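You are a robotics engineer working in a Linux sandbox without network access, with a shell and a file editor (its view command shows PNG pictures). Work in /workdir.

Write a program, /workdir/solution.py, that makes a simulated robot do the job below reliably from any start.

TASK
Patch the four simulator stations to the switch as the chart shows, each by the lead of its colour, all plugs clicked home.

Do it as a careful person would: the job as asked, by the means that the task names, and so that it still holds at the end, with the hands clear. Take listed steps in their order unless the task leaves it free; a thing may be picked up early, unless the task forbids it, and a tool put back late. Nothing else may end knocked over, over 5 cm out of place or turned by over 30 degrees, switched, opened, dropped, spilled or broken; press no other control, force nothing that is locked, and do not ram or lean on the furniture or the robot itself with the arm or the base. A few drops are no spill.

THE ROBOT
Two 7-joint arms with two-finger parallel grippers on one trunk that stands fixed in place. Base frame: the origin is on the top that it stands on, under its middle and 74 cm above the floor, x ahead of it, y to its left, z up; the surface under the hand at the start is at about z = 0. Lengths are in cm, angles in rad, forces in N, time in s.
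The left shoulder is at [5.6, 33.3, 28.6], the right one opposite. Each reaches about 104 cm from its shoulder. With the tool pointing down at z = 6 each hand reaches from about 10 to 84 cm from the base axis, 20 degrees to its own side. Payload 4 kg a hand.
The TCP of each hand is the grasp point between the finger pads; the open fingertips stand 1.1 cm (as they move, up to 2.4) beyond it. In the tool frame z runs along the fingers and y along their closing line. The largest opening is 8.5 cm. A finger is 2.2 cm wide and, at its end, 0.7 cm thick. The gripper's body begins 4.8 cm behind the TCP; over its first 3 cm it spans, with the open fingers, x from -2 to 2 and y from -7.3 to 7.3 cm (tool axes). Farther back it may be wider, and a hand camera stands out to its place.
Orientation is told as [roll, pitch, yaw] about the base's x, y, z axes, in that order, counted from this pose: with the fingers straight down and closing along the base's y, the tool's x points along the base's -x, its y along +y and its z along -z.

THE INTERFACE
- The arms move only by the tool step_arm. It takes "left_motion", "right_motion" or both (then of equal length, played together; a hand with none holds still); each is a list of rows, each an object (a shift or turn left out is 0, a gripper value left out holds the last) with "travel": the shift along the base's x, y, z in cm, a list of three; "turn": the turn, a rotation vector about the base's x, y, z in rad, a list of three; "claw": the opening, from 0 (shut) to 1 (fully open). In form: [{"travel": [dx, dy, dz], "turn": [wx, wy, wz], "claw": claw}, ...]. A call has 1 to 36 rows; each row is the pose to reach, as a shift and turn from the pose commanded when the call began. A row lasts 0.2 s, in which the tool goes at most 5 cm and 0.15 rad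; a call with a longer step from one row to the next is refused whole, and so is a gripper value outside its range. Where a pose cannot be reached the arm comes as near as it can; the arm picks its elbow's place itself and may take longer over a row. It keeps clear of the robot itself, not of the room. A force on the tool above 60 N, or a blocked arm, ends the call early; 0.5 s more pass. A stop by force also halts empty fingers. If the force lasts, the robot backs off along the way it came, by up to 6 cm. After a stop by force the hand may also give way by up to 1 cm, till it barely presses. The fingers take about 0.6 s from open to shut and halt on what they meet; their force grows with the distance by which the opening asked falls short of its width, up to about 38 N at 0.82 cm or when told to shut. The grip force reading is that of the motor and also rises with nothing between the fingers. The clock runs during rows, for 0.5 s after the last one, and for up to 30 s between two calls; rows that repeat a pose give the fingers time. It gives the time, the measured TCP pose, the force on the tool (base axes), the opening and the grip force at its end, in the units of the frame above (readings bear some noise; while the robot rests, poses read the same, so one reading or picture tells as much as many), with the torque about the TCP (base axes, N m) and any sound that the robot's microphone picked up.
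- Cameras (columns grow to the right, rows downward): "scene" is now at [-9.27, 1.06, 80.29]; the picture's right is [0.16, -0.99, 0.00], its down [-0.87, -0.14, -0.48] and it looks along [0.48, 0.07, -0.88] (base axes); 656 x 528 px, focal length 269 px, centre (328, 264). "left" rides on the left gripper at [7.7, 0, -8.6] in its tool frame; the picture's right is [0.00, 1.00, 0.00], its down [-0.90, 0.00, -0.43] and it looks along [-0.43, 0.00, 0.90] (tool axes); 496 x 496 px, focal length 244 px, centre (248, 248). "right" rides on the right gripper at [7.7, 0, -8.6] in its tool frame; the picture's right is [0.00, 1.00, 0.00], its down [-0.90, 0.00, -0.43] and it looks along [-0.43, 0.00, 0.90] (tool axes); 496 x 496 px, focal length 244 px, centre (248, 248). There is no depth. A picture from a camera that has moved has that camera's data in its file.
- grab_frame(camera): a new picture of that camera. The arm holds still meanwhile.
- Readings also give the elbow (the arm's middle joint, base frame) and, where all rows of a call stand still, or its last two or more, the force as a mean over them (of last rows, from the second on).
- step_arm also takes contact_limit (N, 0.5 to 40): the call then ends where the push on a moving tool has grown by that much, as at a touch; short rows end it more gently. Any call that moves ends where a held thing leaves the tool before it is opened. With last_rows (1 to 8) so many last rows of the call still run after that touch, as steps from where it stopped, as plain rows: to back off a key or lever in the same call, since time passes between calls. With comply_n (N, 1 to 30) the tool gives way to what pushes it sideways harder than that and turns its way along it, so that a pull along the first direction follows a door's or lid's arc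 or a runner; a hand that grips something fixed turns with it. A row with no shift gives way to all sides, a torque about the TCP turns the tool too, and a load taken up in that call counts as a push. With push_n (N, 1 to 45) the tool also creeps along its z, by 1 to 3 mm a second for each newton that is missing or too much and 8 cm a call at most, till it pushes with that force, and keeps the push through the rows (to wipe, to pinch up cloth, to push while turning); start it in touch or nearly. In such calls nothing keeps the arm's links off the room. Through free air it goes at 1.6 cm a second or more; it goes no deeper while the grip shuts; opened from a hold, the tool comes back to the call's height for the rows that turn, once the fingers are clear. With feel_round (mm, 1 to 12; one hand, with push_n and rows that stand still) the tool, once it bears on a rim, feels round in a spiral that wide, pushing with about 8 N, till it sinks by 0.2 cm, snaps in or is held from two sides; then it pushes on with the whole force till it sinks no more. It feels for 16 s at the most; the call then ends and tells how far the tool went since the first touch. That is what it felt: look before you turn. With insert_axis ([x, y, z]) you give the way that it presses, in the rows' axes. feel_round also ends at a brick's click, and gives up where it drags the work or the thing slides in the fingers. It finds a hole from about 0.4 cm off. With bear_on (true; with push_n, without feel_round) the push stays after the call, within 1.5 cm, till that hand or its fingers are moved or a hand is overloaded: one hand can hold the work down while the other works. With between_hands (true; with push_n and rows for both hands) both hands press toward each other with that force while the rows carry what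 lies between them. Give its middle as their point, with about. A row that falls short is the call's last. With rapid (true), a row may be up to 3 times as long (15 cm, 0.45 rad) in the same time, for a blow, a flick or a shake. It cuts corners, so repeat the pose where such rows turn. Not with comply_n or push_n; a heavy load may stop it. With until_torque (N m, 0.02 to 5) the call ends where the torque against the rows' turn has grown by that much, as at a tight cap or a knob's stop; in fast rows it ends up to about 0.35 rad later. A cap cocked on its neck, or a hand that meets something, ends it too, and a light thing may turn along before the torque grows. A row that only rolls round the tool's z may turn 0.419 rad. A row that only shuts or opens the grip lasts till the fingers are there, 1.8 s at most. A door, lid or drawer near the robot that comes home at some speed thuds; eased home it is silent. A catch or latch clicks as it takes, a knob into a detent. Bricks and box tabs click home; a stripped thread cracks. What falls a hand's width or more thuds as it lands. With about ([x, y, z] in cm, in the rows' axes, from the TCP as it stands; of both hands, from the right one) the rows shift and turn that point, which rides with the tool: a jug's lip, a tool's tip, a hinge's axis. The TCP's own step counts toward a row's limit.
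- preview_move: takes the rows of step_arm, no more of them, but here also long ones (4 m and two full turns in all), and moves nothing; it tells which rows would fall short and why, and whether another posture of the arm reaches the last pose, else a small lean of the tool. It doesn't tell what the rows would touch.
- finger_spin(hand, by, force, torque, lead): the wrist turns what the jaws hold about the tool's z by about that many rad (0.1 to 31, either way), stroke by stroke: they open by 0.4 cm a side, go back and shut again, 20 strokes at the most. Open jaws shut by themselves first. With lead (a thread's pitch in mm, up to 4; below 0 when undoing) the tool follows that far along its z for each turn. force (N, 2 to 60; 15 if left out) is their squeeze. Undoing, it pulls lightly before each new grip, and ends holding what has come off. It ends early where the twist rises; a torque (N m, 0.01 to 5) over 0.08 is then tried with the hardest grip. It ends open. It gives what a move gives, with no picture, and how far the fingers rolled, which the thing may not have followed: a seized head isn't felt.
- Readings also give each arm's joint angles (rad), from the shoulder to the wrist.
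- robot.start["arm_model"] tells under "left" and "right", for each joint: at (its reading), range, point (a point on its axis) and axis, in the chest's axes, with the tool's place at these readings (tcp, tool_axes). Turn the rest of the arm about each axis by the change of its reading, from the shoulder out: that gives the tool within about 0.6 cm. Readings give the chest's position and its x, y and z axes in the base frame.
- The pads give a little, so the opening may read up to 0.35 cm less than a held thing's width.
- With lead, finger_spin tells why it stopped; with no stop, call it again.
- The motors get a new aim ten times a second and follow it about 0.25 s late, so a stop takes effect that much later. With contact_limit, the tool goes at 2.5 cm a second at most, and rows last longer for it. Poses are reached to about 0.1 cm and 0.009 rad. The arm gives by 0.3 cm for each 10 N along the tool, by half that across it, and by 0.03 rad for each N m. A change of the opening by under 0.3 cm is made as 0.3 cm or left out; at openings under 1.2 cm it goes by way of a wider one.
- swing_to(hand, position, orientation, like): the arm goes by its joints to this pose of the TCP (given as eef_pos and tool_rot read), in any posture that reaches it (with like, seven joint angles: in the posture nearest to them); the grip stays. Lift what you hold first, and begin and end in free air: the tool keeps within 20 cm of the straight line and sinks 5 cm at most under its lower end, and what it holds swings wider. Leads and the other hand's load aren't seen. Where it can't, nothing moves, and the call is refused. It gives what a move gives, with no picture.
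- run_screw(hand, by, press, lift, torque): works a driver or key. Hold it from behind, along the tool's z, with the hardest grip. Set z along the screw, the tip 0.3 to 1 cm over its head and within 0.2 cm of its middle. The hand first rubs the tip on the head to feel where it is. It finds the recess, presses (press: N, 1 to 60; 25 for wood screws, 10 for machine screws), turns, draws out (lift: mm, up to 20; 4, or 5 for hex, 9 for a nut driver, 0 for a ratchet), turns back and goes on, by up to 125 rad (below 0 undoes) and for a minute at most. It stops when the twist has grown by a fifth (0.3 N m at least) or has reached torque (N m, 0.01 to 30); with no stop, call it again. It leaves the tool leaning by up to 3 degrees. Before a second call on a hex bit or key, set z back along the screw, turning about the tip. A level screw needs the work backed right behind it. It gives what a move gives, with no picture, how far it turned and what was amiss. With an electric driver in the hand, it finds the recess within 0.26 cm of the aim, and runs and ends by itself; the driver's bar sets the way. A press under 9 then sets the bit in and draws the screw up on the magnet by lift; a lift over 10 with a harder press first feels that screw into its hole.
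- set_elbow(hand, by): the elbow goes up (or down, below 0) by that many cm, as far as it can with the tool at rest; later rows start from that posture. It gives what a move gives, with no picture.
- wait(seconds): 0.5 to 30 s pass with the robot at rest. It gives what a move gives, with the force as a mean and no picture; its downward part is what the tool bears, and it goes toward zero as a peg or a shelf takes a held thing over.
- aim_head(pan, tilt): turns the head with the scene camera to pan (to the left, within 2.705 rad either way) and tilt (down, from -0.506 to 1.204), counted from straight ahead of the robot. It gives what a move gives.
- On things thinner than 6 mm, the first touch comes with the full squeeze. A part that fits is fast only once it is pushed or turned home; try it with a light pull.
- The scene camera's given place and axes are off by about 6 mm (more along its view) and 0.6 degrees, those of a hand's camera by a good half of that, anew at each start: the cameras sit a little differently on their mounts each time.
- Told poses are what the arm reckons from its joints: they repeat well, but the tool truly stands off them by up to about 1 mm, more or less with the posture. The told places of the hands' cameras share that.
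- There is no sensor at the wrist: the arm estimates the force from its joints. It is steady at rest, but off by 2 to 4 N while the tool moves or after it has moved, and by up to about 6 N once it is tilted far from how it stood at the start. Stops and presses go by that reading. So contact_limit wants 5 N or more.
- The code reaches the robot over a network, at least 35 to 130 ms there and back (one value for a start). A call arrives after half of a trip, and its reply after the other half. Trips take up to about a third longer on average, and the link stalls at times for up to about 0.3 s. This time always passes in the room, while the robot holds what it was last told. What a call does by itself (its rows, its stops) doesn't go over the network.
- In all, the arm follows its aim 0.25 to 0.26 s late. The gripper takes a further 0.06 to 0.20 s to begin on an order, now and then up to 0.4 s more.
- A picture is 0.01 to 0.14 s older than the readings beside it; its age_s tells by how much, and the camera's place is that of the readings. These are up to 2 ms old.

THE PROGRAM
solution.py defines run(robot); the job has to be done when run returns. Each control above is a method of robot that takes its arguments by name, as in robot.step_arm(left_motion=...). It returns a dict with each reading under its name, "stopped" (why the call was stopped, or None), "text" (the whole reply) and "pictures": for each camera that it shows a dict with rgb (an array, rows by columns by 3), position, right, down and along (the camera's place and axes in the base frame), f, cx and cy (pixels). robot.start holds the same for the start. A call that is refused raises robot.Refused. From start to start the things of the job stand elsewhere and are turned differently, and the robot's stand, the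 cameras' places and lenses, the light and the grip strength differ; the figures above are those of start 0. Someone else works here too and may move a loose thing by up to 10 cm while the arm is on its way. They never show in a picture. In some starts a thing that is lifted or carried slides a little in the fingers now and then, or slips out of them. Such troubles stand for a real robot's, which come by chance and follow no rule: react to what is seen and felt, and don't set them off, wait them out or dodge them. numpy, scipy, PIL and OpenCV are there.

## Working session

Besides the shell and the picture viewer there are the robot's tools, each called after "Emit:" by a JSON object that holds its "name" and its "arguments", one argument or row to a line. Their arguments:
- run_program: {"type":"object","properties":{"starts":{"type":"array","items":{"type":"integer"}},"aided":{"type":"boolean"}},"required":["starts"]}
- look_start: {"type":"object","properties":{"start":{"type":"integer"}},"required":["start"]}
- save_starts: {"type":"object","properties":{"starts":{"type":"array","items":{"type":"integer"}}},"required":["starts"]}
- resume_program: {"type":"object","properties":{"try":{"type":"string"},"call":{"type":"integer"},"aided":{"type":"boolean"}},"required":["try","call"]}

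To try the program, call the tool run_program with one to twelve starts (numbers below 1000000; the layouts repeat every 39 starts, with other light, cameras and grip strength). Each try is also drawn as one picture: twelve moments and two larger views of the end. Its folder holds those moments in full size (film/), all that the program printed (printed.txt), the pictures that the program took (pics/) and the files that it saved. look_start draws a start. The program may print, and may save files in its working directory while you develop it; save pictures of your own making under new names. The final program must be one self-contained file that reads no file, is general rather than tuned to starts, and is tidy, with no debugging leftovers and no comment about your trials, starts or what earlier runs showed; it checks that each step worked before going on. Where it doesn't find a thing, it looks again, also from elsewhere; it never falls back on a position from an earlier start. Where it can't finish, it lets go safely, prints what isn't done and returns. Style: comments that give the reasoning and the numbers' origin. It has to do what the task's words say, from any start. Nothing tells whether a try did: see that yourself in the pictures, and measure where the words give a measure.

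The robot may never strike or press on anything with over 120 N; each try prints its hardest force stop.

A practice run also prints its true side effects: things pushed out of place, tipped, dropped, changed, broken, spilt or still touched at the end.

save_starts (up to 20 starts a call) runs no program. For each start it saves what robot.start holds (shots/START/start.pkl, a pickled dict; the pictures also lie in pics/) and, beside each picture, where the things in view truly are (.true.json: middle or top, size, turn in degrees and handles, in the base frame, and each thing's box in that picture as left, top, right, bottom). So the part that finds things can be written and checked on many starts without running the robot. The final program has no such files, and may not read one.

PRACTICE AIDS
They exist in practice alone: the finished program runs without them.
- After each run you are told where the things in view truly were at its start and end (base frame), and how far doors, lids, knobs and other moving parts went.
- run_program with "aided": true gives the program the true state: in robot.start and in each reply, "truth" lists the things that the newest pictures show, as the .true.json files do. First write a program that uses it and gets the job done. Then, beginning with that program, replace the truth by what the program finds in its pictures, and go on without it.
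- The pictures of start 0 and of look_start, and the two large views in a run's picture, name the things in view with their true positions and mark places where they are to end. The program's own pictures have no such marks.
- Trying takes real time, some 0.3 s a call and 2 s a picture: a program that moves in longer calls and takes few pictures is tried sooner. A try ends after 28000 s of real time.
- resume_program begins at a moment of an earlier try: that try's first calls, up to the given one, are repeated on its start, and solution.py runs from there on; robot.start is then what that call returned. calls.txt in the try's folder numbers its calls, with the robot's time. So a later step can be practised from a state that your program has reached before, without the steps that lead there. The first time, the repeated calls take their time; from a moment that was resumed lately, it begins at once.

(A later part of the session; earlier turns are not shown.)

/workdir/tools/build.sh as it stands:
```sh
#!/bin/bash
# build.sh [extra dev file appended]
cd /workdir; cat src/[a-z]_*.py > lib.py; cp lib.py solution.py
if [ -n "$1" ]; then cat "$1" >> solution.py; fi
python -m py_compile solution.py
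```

```bash
cd /workdir; python tools/att.py 038,039 | cut -c1-200; grep -h "CRASH" -A8 runs/03[89]*/log.txt | head -20; grep -n "def winding" -A14 src/c_route.py
```

```text
== 038_start13 [31.65, 15.85]
  91 v16 red (-6,14) h-91 p-0 r0 T0 r70/0.26 p2F | (-6,14) h-91 p-0 r0 T0 l118/0.26 spot(-12,19)
 116 v19 red (-6,14) h-91 p-0 r0 T0 r70/0.26 p2F w1.51 ASKEW
 152 v24 red (-6,14) h-90 p-2 r6 T0 r70/0.26 p2F | (-6,14) h-90 p-2 r6 T0 r80/0.26 spot(-15,8) w1.51 ASKEW
 196 v29 red (-10,13) h-95 p0 r-0 T0 r70 p2F | (-6,14) h-92 p0 r0 T0 r80/0.26 spot(-12,19) w1.51 laid
 240 v34 red (-9,16) h-97 p-0 r0 T0 r70 p2F w1.40
== 038_start19 [41.55, 11.07]
  78 v18 red (-8,16) h-103 p1 r-4 T0 r70/0.13 p2F w1.44 sweep OK
 154 v26 red (-13,18) h-120 p-0 r90 T0 l38 p5R
 187 v28 red (-13,18) h-118 p-8 r90 T0 l30 p5R w1.31 LEFT
 243 v34 red (-10,10) h-115 p-0 r90 T0 l38/0.13 p5R
== 038_start2 [36.62, 11.03]
  67 v15 gre (-22,14) h-135 p-0 r0 T0 r54 p4F w1.32 CLASS
  99 v20 gre (-18,11) h-113 p-0 r0 T0 r-62 p4F w1.32 >p4R sweep OK
 167 v27 gre (-24,14) h-149 p-0 r90 T0 r38 p7R ref ref w1.41 >p7F sweep OK
== 038_start8 [41.66, 15.94]
  79 v15 red (-6,19) h-93 p-0 r0 T0 r70/0.13 p5F | (-6,19) h-93 p-0 r0 T0 r80/0.13 spot(-15,29) w1.44 laid
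 136 v20 red (-15,29) h177 p-6 r-0 T1 r54 p5F w1.39 CLASS
 167 v25 red (-15,29) h179 p-0 r0 T1 r62 p5F w1.39 sweep OK
== 039_start17 [31.55, 16.0]
  86 v15 gre (-19,27) h-117 p-0 r-0 T0 r70/-0.41 p4F
 115 v18 gre (-19,27) h-117 p-0 r-0 T0 r70/-0.41 p4F w1.52 ASKEW
 176 v23 gre (-15,26) h-110 p-0 r0 T0 l24 p4B | (-15,26) h-110 p-0 r0 T0 l100/-0.41 spot(-18,12) w1.39 sweep OK
== 039_start3 [36.66, 10.92]
  66 v15 red (-7,13) h-102 p0 r0 T0 r70/0.13 p2F w1.48 ASKEW
  99 v20 red (-7,13) h-103 p-0 r0 T0 r62/0.13 p2F w1.48 ASKEW
 134 v25 red (-7,13) h-103 p-0 r0 T0 r-62/0.13 p2F | (-7,13) h-103 p-0 r0 T0 r80 spot(-11,3) MET
 163 v30 red (-11,14) h-102 p-0 r0 T0 r-62 p2F | (-11,14) h-102 p-0 r0 T0 r100 spot(-15,10) w1.40 sweep OK
 235 v38 red (-6,12) h-111 p-0 r90 T0 r80/0.26 spot(-12,17) w1.40
== 039_start9 [41.57, 16.17]
  71 v15 red (-6,19) h-95 p-0 r0 T0 l30/0.41 p5F | (-6,19) h-95 p-0 r0 T0 r80/0.13 spot(-15,23)
  96 v18 red (-6,19) h-94 p-0 r-0 T0 l30/0.41 p5F w1.68 ASKEW
 138 v23 red (-10,20) h-94 p-0 r0 T0 l24 p5F | (-6,19) h-93 p-0 r-0 T0 l34/0.41 spot(-15,23) w1.64 laid
 185 v28 red (-15,22) h-137 p-9 r0 T9 l24 p2B w1.40 sweep OK
173:    def winding(self, frame, port, swivels):
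174-        """The cost of swivels that wind the cord round the fingers, till it is so short that it pulls its first plug out.
175-
176-        That takes over half a turn of the plug against the line from the anchor.  If the plug
177-        points back along that line, there is no telling on which side the cord passes it.
178-        """
179-        if self.anchor is None:
180-            return 0.0
181-        anchor, goal = port_points(self.room.rail)[[self.anchor, port]]
182-        start, end, nose = [np.arctan2(-v[1], -v[0]) for v in (frame[:3, 3] - anchor, goal - anchor, np.cross(frame[:3, 1], Z))]
183-        bend, spare = wrapped(nose - start), TETHER - np.linalg.norm(goal - anchor)
184-        wound = (abs(bend) < 2.6) & (np.abs(bend + swivels - (end - start)) > 3.6)
185-        return wound * (6.0 + 3.0 * max(10 - spare, 0))         # a turn round the fingers takes up 10 cm
186-
187-    def awkwardness(self, port, seat):
```

```bash
cd /workdir; cat src/h_bench.py
```

```text
# ---------------------------------------------------------------- getting about the bench

class Bench:
    """What is known of the bench, and the moves through free air."""

    def __init__(self, robot):
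        self.robot = robot
        self.arms = [Arm(robot, "right"), Arm(robot, "left")]
        self.rail = None
        self.chart = None
        self.filled = {}            # port: colour of the lead that has clicked into it

    def other(self, arm):
        return self.arms[arm is self.arms[0]]

    def room(self, arm, other_joints=None):
        other = self.other(arm)
        chart = chart_face(self.rail, 6.5, 0.0) if self.chart is None else self.chart       # cautious until measured
        return Room(self.rail if arm.rail is None else arm.rail, chart, self.filled, arm.linkage,
                    other.linkage, other.joints if other_joints is None else other_joints)

    # ---- in and out among the cords

    def level_shifts(self, tool):
        """Ways out from under the leads' arches; rising there, the hand would hook one."""
        front = (placed(tool, HAND_BALLS[:, :3])[:, 0] + HAND_BALLS[:, 3]).max()
        depth = min(front - self.rail[0, 3] + ARCH_REACH, 15)
        if not self.filled or depth < 2 or tool[2, 3] > ARCH_HEIGHT:
            return []
        return [share * depth * (aside - X) for share in (1, 0.7, 0.4) for aside in (0, 0.3 * Z, 0.4 * Y, -0.4 * Y)]

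    @staticmethod
    def rising_shifts(tool, height=18.0):
        rise = min(height - tool[2, 3], 10)
        return [rise * way for way in (Z, Z - 0.6 * X, -tool[:3, 2], Z / 2)] if rise > 2 else []

    def free_ways(self, arm, joints, tool, shifts):
        """(pose, posture) at the end of each straight way that is free, or no tighter than its start."""
        if not len(shifts):
            return []
        room, goals = self.room(arm), shifted(tool, np.array(shifts))
        grace = max(0.15 - room.slack(joints[None])[0], 0)
        postures, slack = room.trace(np.tile(joints, (len(goals), 1)), [goals], grace=grace)
        return list(zip(goals[slack > 0], postures[slack > 0]))

    def back_away(self, arm, shifts):
        """Take the first free one of the ways; where a cord holds the hand back, return and take another."""
        start, tried = arm.tool, []
        for goal, _ in self.free_ways(arm, arm.joints, start, shifts):
            way = unit(goal[:3, 3] - start[:3, 3])
            if all(way @ other < 0.96 for other in tried):
                if not arm.feels_something([goal], TUG_FORCE):
                    return
                arm.feels_something([start], SNAG_FORCE)
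                tried.append(way)

    def withdraw(self, arm, upward=False):
        """Into free air: on the level as the hand came in, or upward where its own cord now lies in that way."""
        if upward:
            back = -arm.tool[:3, 2]
            self.back_away(arm, [far * unit(way) for far in (10, 5) for way in (back, back + Z, Z, back - X, Z - X)])
            self.back_away(arm, self.rising_shifts(arm.tool, ARCH_HEIGHT + 4))
        else:
            self.back_away(arm, self.level_shifts(arm.tool))
            self.back_away(arm, self.rising_shifts(arm.tool))

    def travel(self, arm, posture, goal=None):
        """Go to a posture.  A swing feels nothing, so near the cords the hand goes on by guarded, straight moves."""
        room, way_in = self.room(arm), []
        if goal is not None and room.slack(posture[None], aloft=True)[0] < 0:
            for shifts in (self.level_shifts, self.rising_shifts):
                for outer in self.free_ways(arm, posture, goal, shifts(goal))[:1]:
                    way_in, (goal, posture) = [goal] + way_in, outer
        for variant in range(4):
            way = room.swings(arm.joints, posture, variant)
            if way is not None and arm.swing(way, goal):
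                if way_in:
                    arm.move(way_in, contact_limit=SNAG_FORCE)
                return
            if variant % 2:             # the tight place may be where the arm is
                self.back_away(arm, [far * unit(way) for far in (8, 4)
                                     for way in (Z, Z - X, Z + Y, Z - Y, -arm.tool[:3, 2], -X, X, Y, -Y)])
        raise Setback(f"no free way for the {arm.side} arm")

    def park(self, arm):
        """Out of the other arm's way, with the wrist left as it is if that is shorter."""
        if not arm.parked:
            flipped = PARKED * [1, 1, 1, 1, 1, -1, 1] - [0, 0, 0, 0, np.pi, 0, 0]
            options = np.array([PARKED, flipped, flipped + [0, 0, 0, 0, 5.6, 0, 0]])
            options[:, 6] = np.clip(arm.joints[6], -2.6, 2.6)
            self.travel(arm, options[np.argmin(swing_length(arm.joints, options))])
            arm.parked = True

    # ---- looking

    def is_open(self, points, eye):
        """Could a plug be at these points, and be seen there past the boxes and the mast?"""
        lines = points[:, None] + unit(eye - points)[:, None] * np.arange(0.5, 14, 0.7)[:, None]
        far = points[:, None] + (eye - points)[:, None] * np.linspace(0.1, 1, 10)[:, None]
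        off_chart = (points - self.chart[:3, 3]) @ self.chart[:3, 2] > 1.2
        return off_chart & (gap_to_boxes(self.rail, lines).min(1) > 0) & (gap_to_balls(far, Room.MAST).min(1) > 0)

    def view_from(self, arm, goals, costs):
        """A picture from the pose that is best reached high above everything; a list of one, or empty."""
        if not len(goals):
            return []
        seeds = np.array([arm.joints, [0.3, 0.6, -0.3, 1.6, 0.2, 1.3, 2.0], [0.3, 0.6, -0.3, 1.6, 0.2, 1.3, -1.0]])
        goals, costs = np.repeat(goals, len(seeds), 0), np.repeat(costs, len(seeds))
        q, found = arm.linkage.solve(goals, np.resize(seeds, (len(goals), 7)))
        slack = self.room(arm, PARKED).slack(q, aloft=True)
        costs = costs + swing_length(arm.joints, q) - 0.5 * np.minimum(slack, 3)
        usable = np.flatnonzero(found & (slack > 0.5))
        for best in usable[np.argsort(costs[usable])][:7:3]:
            self.park(self.other(arm))
            try:
                self.travel(arm, q[best], goals[best])
            except Setback as setback:
                print(setback)
            else:
                return [arm.picture()]
        return []

    def view_of(self, arm, target, distance, headings, tilt=(0.0, 0.0), apart_from=()):
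        """A view of a target, 11 cm or more from some others; the hand may lean by 20 degrees more to get there."""
        leans = [(0, 0), (0.35, 0), (-0.35, 0), (0, 0.35), (0, -0.35)]
        goals = np.array([viewing_pose(target, distance, heading, np.add(tilt, lean))
                          for heading in headings for lean in leans])
        good = np.ones(len(goals), bool)
        for view in apart_from:
            good &= np.linalg.norm(eye_of(goals) - view.camera[:3, 3], axis=1) > 11
        return self.view_from(arm, goals[good], np.tile([0, 1, 1, 1, 1], len(headings))[good])

    def look_at(self, arm, target):
        """Two views of a place, some 15 cm apart; fewer where the arm can't get there."""
        views, headings = [], (0, 0.4, -0.4, 0.8, -0.8)
        for tilt in sorted([(0.24, 0.08), (-0.24, -0.12)], key=lambda tilt: tilt[0] * (arm.tool[1, 3] - target[1])):
            views += (self.view_of(arm, target, 30, headings, tilt, views)
                      or self.view_of(arm, target, 37, headings, tilt, views))
        return views

    def look_across(self, arm, place, across):
        """A view of a place from 30 degrees or more toward either end of a direction; a list of one, or empty."""
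        tilts = [far * np.array([np.cos(angle), np.sin(angle)]) for far in (0.4, 0.65) for angle in np.arange(8) * np.pi / 4]
        goals = np.array([viewing_pose(place, far, heading, tilt)
                          for far in (23, 29) for heading in (0, 0.8, -0.8) for tilt in tilts])
        sights = eye_of(goals) - place
        slants = np.abs(unit(sights) @ across)
        good = (slants > 0.5) & self.is_open(np.tile(place, (len(goals), 1)), place + sights)
        return self.view_from(arm, goals[good], (0.15 * np.linalg.norm(sights, axis=1) - 4 * slants)[good])

    def find_rail(self):
        """The rail's rough place, from the head; if it isn't seen, from other angles."""
        self.rail = glimpse_rail(View(self.robot.start["pictures"]["scene"]))
        for pan in (0.2, 0.7, -0.4):
            if self.rail is None:
                self.robot.aim_head(pan=pan, tilt=1.0)
                self.rail = glimpse_rail(View(self.robot.grab_frame(camera="scene")["pictures"]["scene"]))
        if self.rail is None:
            raise Setback("the switch was not found")

    def survey(self, arm):
        """Measure the rail with this arm's camera, and that camera's mount with it; gives the views."""
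        stations, middle, switch = placed(self.rail, [(0, y, BOX_TOP) for y in (-13, -5, 5)])
        sights = [(middle, 25, (0, 0.2, -0.2)), (stations, 21, (0.75, 0.6)), (switch, 21, (-0.75, -0.6))]
        for distance in (0, 3, 7):
            views = []
            for target, far, headings in sights:
                views += (self.view_of(arm, target, far + distance, headings)
                          or self.view_of(arm, middle, far + distance + 4, headings))
            rail = align_rail(views[0], self.rail) if len(views) > 1 else None
            found = rail is not None and calibrate(views, rail)
            if found:
                arm.mount, arm.rail = found
                self.rail = arm.rail
                return views
        raise Setback(f"the {arm.side} camera could not measure the ports")

    def study_chart(self, arm, views):
        """Where the chart stands, and {colour: its two ports}; more views are added until it is legible."""
        for y, height, far in ((-12, 15, 27), (-2, 15, 27), (-20, 13, 25), (6, 13, 25), (-8, 16, 34), (-8, 10, 24)):
            target = placed(self.rail, [9 + CHART_SLOPE * height, y, height])
            views = views + self.view_of(arm, target, far, (0, 0.2, -0.2), (0, -0.4))
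            chart = locate_chart(views, arm.rail) if len(views) > 4 else None
            patches = chart is not None and read_chart(chart_rows(views, chart), port_labels(views, arm.rail))
            if patches:
                self.chart = chart
                return patches
        raise Setback("the chart could not be read")
```

```bash
cd /workdir; tools/build.sh tools/dev_log.py; grep -n "CAP = " solution.py; grep -c "if True" solution.py; rm -rf old/src_040; cp -r src old/src_040
```

```text
2076:_run = run; CAP = 2300
0
```

Emit:
{"name": "run_program", "arguments": {
  "starts": [39,40,70,52,56,62,67,43,53,63,73,75],
  "aided": true
}}

```text
start 39: the program ran to its end; ended at 1821 s after 779 calls; force stops 0; side effects: none; picture: runs/040_start39/film.png
truly, at the start (base frame, cm): red patch lead middle [33.3, 26.4, 0.3]; red network plug middle [29.9, 13.2, 0.7], turned 175.0 degrees; red network plug middle [34.1, 12.8, 0.7], turned 175.0 degrees; yellow patch lead middle [32.8, -15.8, 0.4]; yellow network plug middle [30.2, -2.3, 0.7], turned 4.0 degrees; yellow network plug middle [34.4, -2.3, 0.7], turned 1.0 degrees; green patch lead middle [21.4, 25.9, 0.3]; green network plug middle [21.4, 12.2, 0.7], turned -171.0 degrees; green network plug middle [25.6, 12.9, 0.7], turned -171.0 degrees; purple patch lead middle [31.2, -10.3, 0.4]; purple network plug middle [26.6, 2.7, 0.7], turned 9.0 degrees; purple network plug middle [30.6, 3.3, 0.7], turned 9.0 degrees; patch chart middle [60.4, 8.5, 13.3], turned -92.0 degrees; orange cloth middle [34.7, -40.3, 1.9], its own corners [[27.6, -34.1, 2.8], [32.5, -40.0, 0.1], [30.6, -46.3, 0.1], [41.6, -33.2, 0.1]], 27% lying open
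truly, at the end (base frame, cm): red patch lead middle [40.2, 16.4, 7.9]; red network plug middle [41.7, 3.8, 6.8], turned 90.0 degrees; red network plug middle [41.7, 17.8, 6.8], turned 90.0 degrees; yellow patch lead middle [40.1, 7.8, 10.0]; yellow network plug middle [41.7, 24.6, 6.8], turned 90.0 degrees; yellow network plug middle [41.7, -1.8, 6.8], turned 90.0 degrees; green patch lead middle [39.7, 5.9, 6.9]; green network plug middle [41.7, -7.4, 6.8], turned 90.0 degrees; green network plug middle [41.7, 11.0, 6.8], turned 90.0 degrees; purple patch lead middle [40.4, 2.8, 9.9]; purple network plug middle [41.7, 21.2, 6.8], turned 90.0 degrees; purple network plug middle [41.7, -13.0, 6.8], turned 90.0 degrees; lens brush middle [29.9, -57.0, 4.8], turned -90.0 degrees; air duster can middle [23.3, -57.0, 5.0], turned -90.0 degrees; small spray bottle middle [36.6, -57.0, 5.0], turned -90.0 degrees; teal caddy middle [33.4, -72.5, 1.4], turned -90.0 degrees
1821.1 #779 v190 END filled [0, 1, 2, 4, 5, 6, 7, 8] setbacks 15

start 40: the program ran to its end; ended at 2301 s after 998 calls; force stops 0; side effects: net lead green is still touched; picture: runs/040_start40/film.png
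truly, at the start (base frame, cm): red patch lead middle [30.7, 37.8, 0.4]; red network plug middle [30.1, 24.8, 0.7], turned -173.0 degrees; red network plug middle [34.0, 23.9, 0.7], turned -171.0 degrees; yellow patch lead middle [31.5, 3.0, 0.3]; yellow network plug middle [29.5, 16.6, 0.7], turned -1.0 degrees; yellow network plug middle [33.8, 16.5, 0.7], turned -1.0 degrees; green patch lead middle [26.1, 44.9, 0.3]; green network plug middle [23.7, 31.4, 0.7], turned -180.0 degrees; green network plug middle [27.8, 31.5, 0.7], turned 174.0 degrees; purple patch lead middle [31.0, -12.6, 0.3]; purple network plug middle [23.8, -1.0, 0.7], turned 23.0 degrees; purple network plug middle [27.7, 0.6, 0.7], turned 24.0 degrees; patch chart middle [59.6, 17.9, 13.3], turned -90.0 degrees
truly, at the end (base frame, cm): red patch lead middle [39.5, 20.2, 6.6]; red network plug middle [41.7, 13.8, 6.8], turned -89.0 degrees; red network plug middle [41.7, 27.8, 6.8], turned 91.0 degrees; yellow patch lead middle [39.2, 4.0, 4.1]; yellow network plug middle [41.7, 8.2, 6.8], turned 90.0 degrees; yellow network plug middle [36.8, 19.0, 0.7], turned 12.0 degrees; green patch lead middle [33.5, 14.4, 13.9]; green network plug middle [41.5, 20.9, 6.9], turned -90.0 degrees; teal caddy middle [33.3, -62.5, 1.4], turned -90.0 degrees; patch chart middle [59.6, 17.9, 13.3], turned -90.0 degrees; lens brush middle [29.9, -47.0, 4.8], turned -90.0 degrees; air duster can middle [23.3, -47.0, 5.0], turned -90.0 degrees; small spray bottle middle [36.6, -47.0, 5.0], turned -90.0 degrees; swab tube middle [43.3, -47.0, 4.0], turned -90.0 degrees; yellow stop collar middle [44.1, -89.3, 0.5], turned -90.0 degrees
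2301.3 #999 v248 END filled [1, 2, 4, 5, 6, 7, 8] setbacks 16

start 70: the program ran to its end; ended at 2300 s after 940 calls; force stops 0; side effects: none; picture: runs/040_start70/film.png
truly, at the start (base frame, cm): red patch lead middle [31.3, 58.6, 0.3]; red network plug middle [30.9, 44.9, 0.7], turned -173.0 degrees; red network plug middle [35.1, 45.5, 0.7], turned -173.0 degrees; yellow patch lead middle [31.7, 15.9, 0.3]; yellow network plug middle [31.2, 29.6, 0.7], turned -6.0 degrees; yellow network plug middle [35.3, 29.1, 0.7], turned -7.0 degrees; green patch lead middle [14.7, 58.4, 0.3]; green network plug middle [18.7, 45.3, 0.7], turned -154.0 degrees; green network plug middle [22.5, 47.1, 0.7], turned -154.0 degrees; purple patch lead middle [20.1, 19.5, 0.3]; purple network plug middle [20.5, 33.2, 0.7], turned -11.0 degrees; purple network plug middle [24.7, 32.4, 0.7], turned -11.0 degrees; orange cloth middle [34.7, -5.3, 1.9], its own corners [[27.6, 0.9, 2.8], [32.4, -5.0, 0.1], [30.6, -11.3, 0.1], [41.6, 1.8, 0.1]], 27% lying open; patch chart middle [61.6, 31.0, 13.3], turned -87.0 degrees; small spray bottle middle [36.6, -22.0, 5.0], turned -90.0 degrees; lens brush middle [29.9, -22.0, 4.8], turned -90.0 degrees
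truly, at the end (base frame, cm): red patch lead middle [34.8, 57.8, 3.8]; red network plug middle [26.9, 46.9, 0.9], turned 113.0 degrees; red network plug middle [41.7, 52.8, 6.8], turned -90.0 degrees; yellow patch lead middle [46.3, 46.3, 13.0]; yellow network plug middle [41.7, 59.6, 6.8], turned 89.0 degrees; yellow network plug middle [41.7, 33.2, 6.8], turned 90.0 degrees; green patch lead middle [35.2, 40.4, 10.2]; green network plug middle [41.7, 27.6, 6.8], turned -90.0 degrees; green network plug middle [41.7, 46.0, 6.8], turned -91.0 degrees; purple patch lead middle [43.1, 38.9, 10.9]; purple network plug middle [41.7, 22.0, 6.8], turned -88.0 degrees; purple network plug middle [41.7, 56.2, 6.8], turned 90.0 degrees; teal caddy middle [33.3, -37.5, 1.4], turned -90.0 degrees; swab tube middle [43.3, -22.0, 4.0], turned -90.0 degrees; yellow stop collar middle [44.1, -64.3, 0.5], turned -90.0 degrees; small spray bottle middle [36.6, -22.0, 5.0], turned -90.0 degrees
2300.2 #941 v231 END filled [0, 1, 2, 4, 6, 7, 8] setbacks 18

start 52: the program ran to its end; ended at 1467 s after 651 calls; force stops 1, the hardest at 60 N; side effects: none; picture: runs/040_start52/film.png
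truly, at the start (base frame, cm): red patch lead middle [23.9, 26.5, 0.4]; red network plug middle [21.5, 12.7, 0.7], turned 175.0 degrees; red network plug middle [25.7, 13.4, 0.7], turned 178.0 degrees; yellow patch lead middle [21.1, -12.3, 0.3]; yellow network plug middle [18.5, 1.1, 0.7], turned 2.0 degrees; yellow network plug middle [22.7, 1.4, 0.7], turned 2.0 degrees; green patch lead middle [18.7, 27.0, 0.3]; green network plug middle [10.5, 16.2, 0.7], turned 152.0 degrees; green network plug middle [14.1, 14.0, 0.7], turned 158.0 degrees; purple patch lead middle [16.1, -7.0, 0.4]; purple network plug middle [8.4, 4.3, 0.7], turned 25.0 degrees; purple network plug middle [12.2, 6.1, 0.7], turned 25.0 degrees; patch chart middle [51.4, 5.9, 13.3], turned -88.0 degrees
truly, at the end (base frame, cm): red patch lead middle [32.5, 14.2, 9.9]; red network plug middle [31.7, 8.8, 6.8], turned -90.0 degrees; red network plug middle [31.7, 22.8, 6.8], turned -89.0 degrees; yellow patch lead middle [30.3, 13.8, 7.5]; yellow network plug middle [31.7, 29.6, 6.8], turned 90.0 degrees; yellow network plug middle [31.7, 3.2, 6.8], turned 89.0 degrees; green patch lead middle [30.0, 11.8, 7.9]; green network plug middle [31.7, -2.4, 6.8], turned 91.0 degrees; green network plug middle [31.7, 16.0, 6.8], turned 90.0 degrees; purple patch lead middle [30.1, 9.4, 8.3]; purple network plug middle [31.7, -8.0, 6.8], turned 90.0 degrees; purple network plug middle [31.7, 26.2, 6.8], turned 89.0 degrees; teal caddy middle [23.3, -67.5, 1.4], turned -90.0 degrees; swab tube middle [33.3, -52.0, 4.0], turned -90.0 degrees; small spray bottle middle [26.6, -52.0, 5.0], turned -90.0 degrees; lens brush middle [19.9, -52.0, 4.8], turned -90.0 degrees
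1467.0 #651 v160 END filled [0, 1, 2, 4, 5, 6, 7, 8] setbacks 8

start 56: the program ran to its end; ended at 1631 s after 708 calls; force stops 0; side effects: none; picture: runs/040_start56/film.png
truly, at the start (base frame, cm): red patch lead middle [22.8, 26.6, 0.3]; red network plug middle [20.5, 13.1, 0.7], turned 179.0 degrees; red network plug middle [24.7, 13.0, 0.7], turned 180.0 degrees; yellow patch lead middle [20.0, -12.2, 0.3]; yellow network plug middle [20.5, 1.4, 0.7], turned -7.0 degrees; yellow network plug middle [24.6, 0.7, 0.7], turned -15.0 degrees; green patch lead middle [19.8, 38.2, 0.3]; green network plug middle [12.7, 26.5, 0.7], turned 153.0 degrees; green network plug middle [16.5, 25.0, 0.7], turned 159.0 degrees; purple patch lead middle [14.0, -8.6, 0.3]; purple network plug middle [12.5, 5.2, 0.7], turned -1.0 degrees; purple network plug middle [16.5, 4.6, 0.7], turned -5.0 degrees; patch chart middle [51.6, 18.2, 13.3], turned -87.0 degrees
truly, at the end (base frame, cm): red patch lead middle [30.2, 21.8, 7.7]; red network plug middle [31.7, 8.8, 6.8], turned 90.0 degrees; red network plug middle [31.7, 22.8, 6.9], turned 90.0 degrees; yellow patch lead middle [35.0, 16.3, 14.6]; yellow network plug middle [31.7, 29.6, 6.8], turned 89.0 degrees; yellow network plug middle [31.7, 3.2, 6.8], turned 90.0 degrees; green patch lead middle [29.9, 11.0, 7.1]; green network plug middle [31.7, -2.4, 6.8], turned 91.0 degrees; green network plug middle [31.7, 16.0, 6.8], turned 90.0 degrees; purple patch lead middle [30.9, 7.8, 9.3]; purple network plug middle [31.7, 26.2, 6.8], turned 90.0 degrees; purple network plug middle [31.7, -8.0, 6.8], turned 90.0 degrees; teal caddy middle [23.3, -67.5, 1.4], turned -90.0 degrees; swab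 tube middle [33.3, -52.0, 4.0], turned -90.0 degrees; small spray bottle middle [26.6, -52.0, 5.0], turned -90.0 degrees; lens brush middle [19.9, -52.0, 4.8], turned -90.0 degrees
1630.7 #708 v151 END filled [0, 1, 2, 4, 5, 6, 7, 8] setbacks 9

start 62: the program ran to its end; ended at 1111 s after 510 calls; force stops 0; side effects: none; picture: runs/040_start62/film.png
truly, at the start (base frame, cm): red patch lead middle [33.1, 35.1, 0.3]; red network plug middle [31.3, 21.5, 0.7], turned -179.0 degrees; red network plug middle [35.5, 21.6, 0.7], turned -179.0 degrees; yellow patch lead middle [35.1, -12.4, 0.3]; yellow network plug middle [30.0, 0.1, 0.7], turned 18.0 degrees; yellow network plug middle [34.0, 1.4, 0.7], turned 18.0 degrees; green patch lead middle [17.0, 30.5, 0.3]; green network plug middle [19.4, 17.1, 0.7], turned -161.0 degrees; green network plug middle [23.4, 18.5, 0.7], turned -161.0 degrees; purple patch lead middle [23.9, 2.5, 0.3]; purple network plug middle [28.8, 15.3, 0.7], turned -30.0 degrees; purple network plug middle [32.5, 13.2, 0.7], turned -30.0 degrees; patch chart middle [60.7, 12.2, 13.3], turned -93.0 degrees; orange cloth middle [34.7, -35.3, 1.9], its own corners [[27.6, -29.1, 2.8], [32.4, -35.0, 0.1], [30.6, -41.3, 0.1], [41.6, -28.2, 0.1]], 27% lying open
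truly, at the end (base frame, cm): red patch lead middle [37.5, 15.7, 6.6]; yellow patch lead middle [45.2, 16.6, 13.8]; yellow network plug middle [41.7, 29.6, 6.8], turned 90.0 degrees; yellow network plug middle [41.7, 3.2, 6.8], turned 90.0 degrees; green patch lead middle [39.7, 12.9, 9.5]; green network plug middle [41.7, -2.4, 6.8], turned 90.0 degrees; green network plug middle [41.7, 16.0, 6.8], turned 90.0 degrees; purple patch lead middle [40.0, 8.3, 12.1]; purple network plug middle [41.7, -8.0, 6.8], turned -90.0 degrees; purple network plug middle [41.7, 26.2, 6.8], turned 90.0 degrees; teal caddy middle [33.4, -67.5, 1.4], turned -90.0 degrees; lens brush middle [29.9, -52.0, 4.8], turned -90.0 degrees; air duster can middle [23.3, -52.0, 5.0], turned -90.0 degrees; small spray bottle middle [36.6, -52.0, 5.0], turned -90.0 degrees; swab tube middle [43.3, -52.0, 4.0], turned -90.0 degrees; yellow stop collar middle [44.1, -94.3, 0.5], turned -90.0 degrees
1111.3 #510 v122 END filled [0, 1, 2, 4, 5, 6, 7, 8] setbacks 3

start 67: the program ran to its end; ended at 1360 s after 557 calls; force stops 0; side effects: none; picture: runs/040_start67/film.png
truly, at the start (base frame, cm): red patch lead middle [23.6, 26.6, 0.4]; red network plug middle [19.5, 13.8, 0.7], turned 168.0 degrees; red network plug middle [23.6, 13.0, 0.7], turned 168.0 degrees; yellow patch lead middle [20.3, -9.3, 0.3]; yellow network plug middle [19.1, 4.3, 0.7], turned -3.0 degrees; yellow network plug middle [23.3, 4.1, 0.7], turned -3.0 degrees; green patch lead middle [19.5, 27.7, 0.3]; green network plug middle [10.9, 17.1, 0.7], turned 150.0 degrees; green network plug middle [14.6, 15.0, 0.7], turned 150.0 degrees; purple patch lead middle [11.9, -14.5, 0.3]; purple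 network plug middle [10.6, -0.8, 0.7], turned -3.0 degrees; purple network plug middle [14.8, -1.1, 0.7], turned -3.0 degrees; patch chart middle [51.9, 10.8, 13.3], turned -92.0 degrees
truly, at the end (base frame, cm): red patch lead middle [31.1, 23.6, 6.3]; red network plug middle [31.7, 8.9, 6.8], turned 90.0 degrees; red network plug middle [31.7, 22.9, 6.9], turned 90.0 degrees; yellow patch lead middle [32.4, 17.9, 9.7]; yellow network plug middle [31.7, 29.6, 6.8], turned 91.0 degrees; yellow network plug middle [31.7, 3.2, 6.8], turned 91.0 degrees; green patch lead middle [29.5, 10.8, 7.0]; green network plug middle [31.7, -2.4, 6.8], turned 90.0 degrees; green network plug middle [31.7, 16.0, 6.8], turned 90.0 degrees; purple patch lead middle [31.0, 8.8, 11.9]; purple network plug middle [31.7, 26.2, 6.8], turned -90.0 degrees; teal caddy middle [23.4, -67.5, 1.4], turned -90.0 degrees; swab tube middle [33.3, -52.0, 4.0], turned -90.0 degrees; small spray bottle middle [26.6, -52.0, 5.0], turned -90.0 degrees; lens brush middle [19.9, -52.0, 4.8], turned -90.0 degrees; air duster can middle [13.3, -52.0, 5.0], turned -90.0 degrees
1360.0 #557 v130 END filled [0, 1, 2, 4, 5, 6, 7, 8] setbacks 4

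start 43: the program ran to its end; ended at 1076 s after 470 calls; force stops 0; side effects: none; picture: runs/040_start43/film.png
truly, at the start (base frame, cm): red patch lead middle [25.3, 26.1, 0.3]; red network plug middle [24.6, 12.5, 0.7], turned -174.0 degrees; red network plug middle [28.8, 12.9, 0.7], turned -174.0 degrees; yellow patch lead middle [22.3, -17.5, 0.3]; yellow network plug middle [24.6, -4.1, 0.7], turned -19.0 degrees; yellow network plug middle [28.6, -5.4, 0.7], turned -19.0 degrees; green patch lead middle [16.1, 29.9, 0.3]; green network plug middle [14.5, 16.3, 0.7], turned -178.0 degrees; green network plug middle [18.7, 16.5, 0.7], turned -178.0 degrees; purple patch lead middle [26.3, -6.9, 0.4]; purple network plug middle [26.3, 6.6, 0.7], turned -8.0 degrees; purple network plug middle [30.4, 6.1, 0.7], turned -8.0 degrees; patch chart middle [55.7, 3.8, 13.3], turned -93.0 degrees
truly, at the end (base frame, cm): red patch lead middle [36.1, 18.7, 6.6]; red network plug middle [36.7, 3.9, 6.8], turned 90.0 degrees; red network plug middle [36.7, 17.9, 6.8], turned 91.0 degrees; yellow patch lead middle [36.5, 11.4, 15.9]; yellow network plug middle [36.7, 24.6, 6.8], turned 90.0 degrees; yellow network plug middle [36.7, -1.8, 6.8], turned 90.0 degrees; green patch lead middle [34.7, 6.1, 7.1]; green network plug middle [36.7, -7.4, 6.8], turned 90.0 degrees; green network plug middle [36.7, 11.0, 6.8], turned 91.0 degrees; purple patch lead middle [35.4, 2.4, 8.9]; purple network plug middle [36.7, 21.2, 6.8], turned 90.0 degrees; purple network plug middle [36.7, -13.0, 6.8], turned 89.0 degrees; small spray bottle middle [31.6, -57.0, 5.0], turned -90.0 degrees; lens brush middle [24.9, -57.0, 4.8], turned -90.0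 degrees; swab tube middle [38.3, -57.0, 4.0], turned -90.0 degrees; teal caddy middle [28.3, -72.5, 1.4], turned -90.0 degrees
1076.3 #470 v111 END filled [0, 1, 2, 4, 5, 6, 7, 8] setbacks 2

start 53: the program ran to its end; ended at 1634 s after 723 calls; force stops 0; side effects: none; picture: runs/040_start53/film.png
truly, at the start (base frame, cm): red patch lead middle [33.1, 35.3, 0.3]; red network plug middle [29.5, 22.1, 0.7], turned 174.0 degrees; red network plug middle [33.7, 21.6, 0.7], turned 174.0 degrees; yellow patch lead middle [34.8, -6.4, 0.4]; yellow network plug middle [30.7, 6.6, 0.7], turned 9.0 degrees; yellow network plug middle [34.9, 7.2, 0.7], turned 9.0 degrees; green patch lead middle [17.3, 32.8, 0.3]; green network plug middle [21.3, 19.7, 0.7], turned -154.0 degrees; green network plug middle [25.1, 21.5, 0.7], turned -154.0 degrees; purple patch lead middle [27.5, -8.1, 0.3]; purple network plug middle [22.3, 4.6, 0.7], turned 14.0 degrees; purple network plug middle [26.4, 5.6, 0.7], turned 14.0 degrees; patch chart middle [59.7, 5.6, 13.3], turned -90.0 degrees; orange cloth middle [34.7, -35.3, 1.9], its own corners [[27.6, -29.1, 2.8], [32.4, -35.0, 0.1], [30.6, -41.3, 0.1], [41.6, -28.2, 0.1]], 27% lying open
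truly, at the end (base frame, cm): red patch lead middle [49.5, 16.6, 14.6]; red network plug middle [41.7, 22.8, 6.8], turned 90.0 degrees; red network plug middle [41.7, 8.8, 6.8], turned 90.0 degrees; yellow patch lead middle [41.4, 13.3, 12.4]; yellow network plug middle [41.7, 29.6, 6.8], turned 90.0 degrees; yellow network plug middle [41.7, 3.2, 6.8], turned 91.0 degrees; green patch lead middle [39.8, 10.4, 7.2]; green network plug middle [41.7, -2.4, 6.8], turned 91.0 degrees; green network plug middle [41.7, 16.0, 6.8], turned 90.0 degrees; purple patch lead middle [40.6, 8.7, 10.6]; purple network plug middle [41.7, -8.0, 6.8], turned 90.0 degrees; purple network plug middle [41.7, 26.2, 6.8], turned 89.0 degrees; teal caddy middle [33.3, -67.5, 1.4], turned -90.0 degrees; lens brush middle [29.9, -52.0, 4.8], turned -90.0 degrees; air duster can middle [23.3, -52.0, 5.0], turned -90.0 degrees; small spray bottle middle [36.6, -52.0, 5.0], turned -90.0 degrees
1633.5 #723 v174 END filled [0, 1, 2, 4, 5, 6, 7, 8] setbacks 9

start 63: the program ran to its end; ended at 1006 s after 441 calls; force stops 0; side effects: none; picture: runs/040_start63/film.png
truly, at the start (base frame, cm): red patch lead middle [34.3, 30.9, 0.3]; red network plug middle [29.7, 18.0, 0.7], turned 169.0 degrees; red network plug middle [33.8, 17.2, 0.7], turned 169.0 degrees; yellow patch lead middle [34.6, -14.8, 0.3]; yellow network plug middle [29.9, -2.0, 0.7], turned 12.0 degrees; yellow network plug middle [34.0, -1.1, 0.7], turned 12.0 degrees; green patch lead middle [25.3, 34.0, 0.3]; green network plug middle [22.0, 20.7, 0.7], turned 175.0 degrees; green network plug middle [26.2, 20.3, 0.7], turned 175.0 degrees; purple patch lead middle [22.0, -3.3, 0.3];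 purple network plug middle [25.5, 9.9, 0.7], turned -23.0 degrees; purple network plug middle [29.3, 8.3, 0.7], turned -23.0 degrees; patch chart middle [61.4, 6.5, 13.3], turned -90.0 degrees; orange cloth middle [34.7, -40.3, 1.9], its own corners [[27.6, -34.1, 2.8], [32.5, -40.0, 0.1], [30.6, -46.3, 0.1], [41.6, -33.2, 0.1]], 27% lying open
truly, at the end (base frame, cm): red patch lead middle [39.5, 15.3, 8.4]; red network plug middle [41.7, 3.8, 6.8], turned 90.0 degrees; red network plug middle [41.7, 17.8, 6.8], turned 91.0 degrees; yellow patch lead middle [44.2, 11.5, 14.4]; yellow network plug middle [41.7, 24.6, 6.8], turned 89.0 degrees; yellow network plug middle [41.7, -1.8, 6.8], turned 90.0 degrees; green patch lead middle [39.8, 5.2, 7.4]; green network plug middle [41.7, -7.4, 6.8], turned 90.0 degrees; green network plug middle [41.7, 11.0, 6.8], turned 91.0 degrees; purple patch lead middle [40.7, 6.9, 9.4]; purple network plug middle [41.7, -13.0, 6.8], turned 90.0 degrees; purple network plug middle [41.7, 21.2, 6.9], turned 91.0 degrees; lens brush middle [29.9, -57.0, 4.8], turned -90.0 degrees; small spray bottle middle [36.6, -57.0, 5.0], turned -90.0 degrees; air duster can middle [23.3, -57.0, 5.0], turned -90.0 degrees; teal caddy middle [33.4, -72.5, 1.4], turned -90.0 degrees
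1006.4 #441 v110 END filled [0, 1, 2, 4, 5, 6, 7, 8] setbacks 2

start 73: the program ran to its end; ended at 1179 s after 525 calls; force stops 0; side effects: none; picture: runs/040_start73/film.png
truly, at the start (base frame, cm): red patch lead middle [35.5, 28.0, 0.3]; red network plug middle [29.1, 16.4, 0.7], turned 152.0 degrees; red network plug middle [32.8, 14.4, 0.7], turned 152.0 degrees; yellow patch lead middle [30.3, -12.1, 0.4]; yellow network plug middle [30.9, 1.3, 0.7], turned -11.0 degrees; yellow network plug middle [35.0, 1.1, 0.7], turned -10.0 degrees; green patch lead middle [21.1, 21.9, 0.3]; green network plug middle [19.9, 8.3, 0.7], turned -176.0 degrees; green network plug middle [24.1, 8.6, 0.7], turned -176.0 degrees; purple patch lead middle [24.6, -18.5, 0.4]; purple network plug middle [22.3, -4.6, 0.7], turned 2.0 degrees; purple network plug middle [26.2, -5.3, 0.7], turned 0.0 degrees; patch chart middle [61.5, 6.0, 13.3], turned -90.0 degrees; orange cloth middle [34.7, -40.3, 1.9], its own corners [[27.6, -34.1, 2.8], [32.5, -40.0, 0.1], [30.6, -46.3, 0.1], [41.6, -33.2, 0.1]], 27% lying open
truly, at the end (base frame, cm): red patch lead middle [39.8, 16.0, 7.4]; red network plug middle [41.7, 3.9, 6.9], turned 90.0 degrees; red network plug middle [41.7, 17.8, 6.8], turned 90.0 degrees; yellow patch lead middle [40.0, 9.1, 7.5]; yellow network plug middle [41.7, 24.6, 6.9], turned 90.0 degrees; yellow network plug middle [41.7, -1.8, 6.8], turned 90.0 degrees; green patch lead middle [38.8, 5.4, 6.9]; green network plug middle [41.7, 11.0, 6.8], turned 90.0 degrees; green network plug middle [41.7, -7.4, 6.8], turned -90.0 degrees; purple patch lead middle [40.2, 3.8, 9.5]; purple network plug middle [41.7, 21.2, 6.8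], turned 90.0 degrees; purple network plug middle [41.7, -12.9, 6.8], turned 90.0 degrees; lens brush middle [29.9, -57.0, 4.8], turned -90.0 degrees; air duster can middle [23.3, -57.0, 5.0], turned -90.0 degrees; small spray bottle middle [36.6, -57.0, 5.0], turned -90.0 degrees; teal caddy middle [33.4, -72.5, 1.4], turned -90.0 degrees
1179.3 #525 v122 END filled [0, 1, 2, 4, 5, 6, 7, 8] setbacks 3

start 75: the program ran to its end; ended at 1839 s after 744 calls; force stops 0; side effects: none; picture: runs/040_start75/film.png
truly, at the start (base frame, cm): red patch lead middle [31.3, 35.9, 0.4]; red network plug middle [29.9, 22.2, 0.7], turned -176.0 degrees; red network plug middle [34.1, 22.5, 0.7], turned -175.0 degrees; yellow patch lead middle [29.4, -13.9, 0.5]; yellow network plug middle [30.8, -0.3, 0.7], turned -18.0 degrees; yellow network plug middle [34.9, -1.3, 0.7], turned -10.0 degrees; green patch lead middle [26.4, 38.7, 0.3]; green network plug middle [22.2, 25.2, 0.7], turned 169.0 degrees; green network plug middle [25.4, 25.7, 0.7], turned 167.0 degrees; purple patch lead middle [29.9, -6.4, 0.3]; purple network plug middle [20.5, 3.6, 0.7], turned 35.0 degrees; purple network plug middle [23.9, 6.0, 0.7], turned 33.0 degrees; patch chart middle [61.7, 11.3, 13.3], turned -90.0 degrees
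truly, at the end (base frame, cm): red patch lead middle [50.0, 17.4, 13.6]; red network plug middle [41.7, 22.8, 6.8], turned 91.0 degrees; red network plug middle [41.7, 8.8, 6.8], turned 90.0 degrees; yellow patch lead middle [45.2, 16.3, 14.5]; yellow network plug middle [41.7, 29.6, 6.8], turned 89.0 degrees; yellow network plug middle [41.7, 3.2, 6.8], turned 90.0 degrees; green patch lead middle [38.7, 10.9, 6.1]; green network plug middle [41.7, 16.0, 6.8], turned 91.0 degrees; green network plug middle [41.7, -2.5, 6.8], turned -90.0 degrees; purple patch lead middle [40.4, 7.4, 10.9]; purple network plug middle [41.7, 26.2, 6.8], turned 89.0 degrees; purple network plug middle [41.7, -8.0, 6.8], turned 91.0 degrees; teal caddy middle [33.3, -67.5, 1.4], turned -90.0 degrees; lens brush middle [29.9, -52.0, 4.8], turned -90.0 degrees; air duster can middle [23.3, -52.0, 5.0], turned -90.0 degrees; small spray bottle middle [36.6, -52.0, 5.0], turned -90.0 degrees
1839.2 #744 v179 END filled [0, 1, 2, 4, 5, 6, 7, 8] setbacks 10
```

```bash
cd /workdir; python tools/att.py 040_start40 | cut -c1-190; python tools/att.py 040_start70 | cut -c1-190; grep -h " arrange" runs/040_start{40,70}/log.txt | cut -c1-120 | uniq
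```

```text
== 040_start40 [41.74, 21.15]
  97 v18 gre (-14,32) h-96 p-0 r0 T1 l24 p4B
 115 v20 gre (-18,32) h-89 p-0 r-0 T0 l24 p4B w1.40 est(-0.3,-0.1,1.0) SLIP
 208 v28 gre (-18,31) h-144 p-10 r-0 T12 l24 p4B | (-11,29) h-136 p-0 r0 T4 l62 spot(-19,20) w1.40 OK
 280 v36 gre (-10,28) h-154 p-6 r48 T3 r62/-0.29 p7R | (-10,28) h-154 p-6 r48 T3 l80/-0.41 spot(-15,27)
 299 v38 gre (-10,28,z1.3) h-155 p1 r-18 T3 l62/-0.30 p7F w1.52 ASKEW
 360 v43 gre (-11,28,z1.1) h-153 p-3 r-45 T2 l62/-0.41 p7F | (-11,28,z1.1) h-153 p-3 r-45 T2 l80/-0.41 spot(-15,27) w1.56 laid
 410 v48 gre (-15,27) h-161 p-1 r180 T4 l46 p7F w1.33 CLASS
 456 v53 gre (-15,27) h-161 p-1 r90 T4 r62/-0.13 p7R
 480 v56 gre (-15,27) h-162 p-5 r91 T4 r-62 p7R w1.27 CLASS
 531 v61 gre (-16,28) h-170 p-1 r90 T4 r62/-0.13 p7R w1.33 OK
 623 v69 red (-15,16) h-161 p-14 r0 T15 r54 p5F w1.40 est(-0.5,0.1,0.9) sweep est(-0.9,-0.0,0.8) OFFPORT
 713 v78 red (-14,16,z1.7) h164 p-28 r-3 T29 r46 p5F w1.44 OK
 788 v90 red (-5,6) h-83 p-0 r-0 T0 r38/0.41 p2F | (-5,6) h-83 p-0 r-0 T0 r80/0.41 spot(-19,3) w1.60 est(0.6,0.1,1.1) sweep est(-0.9,-0.1,1.0) OFFPORT
 929 v99 red (-4,7,z2.0) h-102 p-33 r177 T36 r30/0.21 p2F MET
 982 v104 red (-8,6,z1.3) h-38 p-11 r38 T13 r24/0.40 p2F w1.33 CLASS
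1019 v109 red (-8,7,z1.3) h-38 p-10 r125 T13 l62/0.40 p2L | (-8,7,z1.3) h-38 p-10 r125 T13 r80/0.40 spot(-22,6)
1048 v112 red (-8,7,z1.6) h-38 p-9 r-52 T13 l-62/0.40 p2L | (-8,7,z1.6) h-38 p-9 r-52 T13 l80/0.40 spot(-22,-4) w1.33 est(-0.1,0.4,1.0) sweep est(-0.2,0.5,0.9) OFFPORT
1152 v121 red (-8,7,z1.6) h-33 p-11 r142 T14 l54/0.40 p2L | (-8,7,z1.6) h-33 p-11 r142 T14 l80/-0.40 spot(-22,-1) w1.52 laid
1204 v126 red (-21,0,z1.1) h-66 p-1 r-17 T0 l100/-0.30 spot(-26,-0) w1.40 laid
1241 v131 red (-25,0) h-74 p-3 r-12 T0 r38/-0.41 p2F
1271 v134 red (-25,0) h-77 p0 r-0 T0 r80 spot(-26,-4) w1.48 laid
1316 v139 red (-25,-3) h-73 p-0 r180 T0 r62 spot(-19,3) w1.44 laid
1370 v144 red (-19,3) h-12 p0 r0 T0 r30/-0.13 p2F w1.44 OK
1462 v152 pur (-14,0) h116 p-0 r-0 T2 r38 p8F w1.44 OK
1534 v160 pur (-18,-2) h153 p-0 r0 T0 r30 p1F w1.27 CLASS
1583 v165 pur (-18,-2) h152 p-0 r90 T0 l-62 p1L
1607 v168 pur (-18,-2) h152 p-0 r90 T0 l-62 p1L w1.27 OK
1704 v176 yel (-6,17) h81 p-0 r0 T0 r54/-0.13 p6F
1735 v179 yel (-12,16) h80 p-0 r-0 T0 r54 p6F w1.40 OK
1806 v189 yel (-6,18) h104 p-0 r-0 T0 r38/-0.41 p0F | (-6,18) h104 p-0 r-0 T0 r80/-0.26 spot(-15,20) MOVED 0.39/0.33
1877 v200 yel (-6,18) h-50 p-42 r124 T1 l54/0.30 p0L | (-6,18) h-50 p-42 r124 T1 r62/0.30 spot(-12,13)
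1938 v209 yel (-6,18) h106 p-0 r0 T1 l70/-0.26 p0L | (-6,18) h106 p-0 r0 T1 l80/-0.26 spot(-15,20) w1.48 ASKEW
2027 v216 yel (-5,18) h102 p-0 r90 T1 l-62/-0.41 p0L | (-5,18) h102 p-0 r90 T1 l80/-0.41 spot(-15,20) MOVED 0.33/0.25
2092 v226 yel (-5,18) h102 p-0 r0 T1 l-62/-0.41 p0L | (-5,18) h102 p-0 r0 T1 l62/-0.41 spot(-15,20) MISSED
2152 v235 yel MISSED
2229 v243 yel (-5,19) h101 p-0 r-0 T0 l70/-0.41 p0L | (-5,19) h101 p-0 r-0 T0 r80/-0.41 spot(-12,17)
2257 v246 yel (-5,18,z1.2) h98 p-7 r0 T0 l-62/-0.40 p0L | (-5,18,z1.2) h98 p-7 r0 T0 l62/-0.40 spot(-11,24) MET tug
== 040_start70 [41.63, 46.07]
  94 v19 red (-7,46) h-82 p0 r0 T0 l30/0.26 p2B w1.44 OK
 187 v27 red (-11,45) h-92 p-0 r0 T0 l46 p5R w1.41 CLASS
 250 v32 red (-11,45) h-91 p-0 r0 T0 l30 p5B | (-11,45) h-91 p-0 r0 T0 l80 spot(-11,38) w1.41 laid
 308 v37 red (-11,38) h-89 p-0 r0 T0 l30 p5B w1.41 OK back_away-short POP#167
 388 v45 yel (-6,28) h85 p5 r-0 T0 r38/-0.26 p6F | (-6,28) h85 p5 r-0 T0 l62/-0.13 spot(-15,21)
     OUT red
 419 v49 inspect filled [2] latches 1 (0.6s)
 437 v52 red (-0,25,z7.0) h-40 p2 r89 T? r-62/0.13 p5R w1.33 est(0.1,-0.6,1.0) sweep est(-0.1,-0.5,0.9) OFFPORT
 537 v61 red MISSED
 701 v78 red (-5,28,z1.1) h-111 p2 r35 T0 l118/0.13 spot(-12,45) MET
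 749 v82 red (-5,28) h-106 p-10 r90 T0 l-54/0.40 p5L | (-5,28) h-106 p-10 r90 T0 l48/0.40 spot(-18,38) MET
 790 v86 red (-5,28) h-105 p-11 r90 T0 l48/0.40 spot(-18,38) MET
 827 v90 red (-5,28) h-107 p-7 r90 T0 l118/0.13 spot(-12,45) MET
 870 v94 red MISSED
 945 v102 red (-4,29) h-100 p-5 r90 T2 r100/0.41 spot(-11,35) w1.41 laid
 992 v106 red (-12,35) h-126 p-6 r12 T0 l30/0.21 p5B
1010 v108 red (-12,35) h-126 p-3 r11 T0 l30/0.18 p5B MET
1053 v112 red (-12,35) h-124 p2 r30 T0 l30/0.41 p5B | (-12,35) h-124 p2 r30 T0 l62/0.41 spot(-19,42) w1.41 laid
1112 v117 yel (-8,28) h91 p-0 r-0 T0 r38/-0.13 p6F
1139 v120 yel (-8,28) h91 p-0 r-0 T0 r38/-0.13 p6F w1.44 OK
1211 v128 yel (-13,28) h134 p0 r90 T0 l46 p0L
1236 v131 yel (-13,28) h134 p-0 r90 T0 l46 p0L w1.29 est(0.2,0.6,0.8) SLIP
1379 v144 yel (2,55,z6.9) h112 p-2 r-2 T? l30/0.13 p0F MET tug tug
1431 v149 yel (1,55,z7.0) h121 p-4 r2 T? l100 spot(-12,52) MET
1471 v154 yel (1,55,z7.0) h121 p-3 r1 T? l80/0.13 spot(-12,52) MET
1510 v159 yel (1,55,z7.0) h120 p-8 r-1 T? l70/0.13 p0F | (1,55,z7.0) h120 p-8 r-1 T? l62/0.40 spot(-12,52) MET
1552 v164 yel (-2,56,z7.1) h142 p-9 r18 T7 l38/0.29 p0F w1.41 OK
1623 v171 gre (-23,46) h-64 p10 r0 T0 r118 spot(-12,45)
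1686 v174 gre (-19,48) h-64 p-0 r0 T0 l30 p4B | (-19,48) h-64 p-0 r0 T0 r118 spot(-12,42) w1.41 OK
1780 v182 gre (-23,44) h-129 p-0 r90 T1 l38 p7R w1.41 CLASS
1828 v187 gre (-23,44) h-128 p0 r180 T0 l30 p7B | (-23,44) h-128 p0 r180 T0 l62 spot(-29,45) w1.41 laid
1868 v192 gre (-29,45) h-156 p-0 r-0 T0 l30 p7B | (-29,45) h-156 p-0 r-0 T0 l48 spot(-25,38) w1.41 laid
1909 v197 gre (-25,38) h-127 p-0 r-0 T0 l24 p7B | (-25,38) h-127 p-0 r-0 T0 l34 spot(-29,45) w1.44 OK
2000 v204 pur (-17,32) h79 p-0 r-0 T0 l30 p1F w1.41 OK
2071 v212 pur (-26,37) h-162 p0 r0 T0 l30 p8R w1.41 CLASS back_away-short
2114 v217 pur (-26,38) h-162 p0 r180 T0 l24/-0.26 p8B | (-26,38) h-162 p0 r180 T0 l48 spot(-29,45) w1.41 laid
2163 v222 pur (-28,45) h178 p-0 r-0 T0 l24/-0.13 p8B | (-28,45) h178 p-0 r-0 T0 l62/0.13 spot(-25,38) w1.44 OK
2251 v230 red (-14,47) h-155 p-1 r29 T0 r100/-0.41 spot(-15,42)
  81.8 #42 v15 arrange {'green': (4, 7), 'red': (2, 5), 'purple': (1, 8), 'yellow': (0, 6)}{'green': array([26.17, 39.36
  83.7 #45 v16 arrange {'red': (2, 5), 'yellow': (0, 6), 'green': (4, 7), 'purple': (1, 8)}{'red': array([31.97, 53.83, 
```

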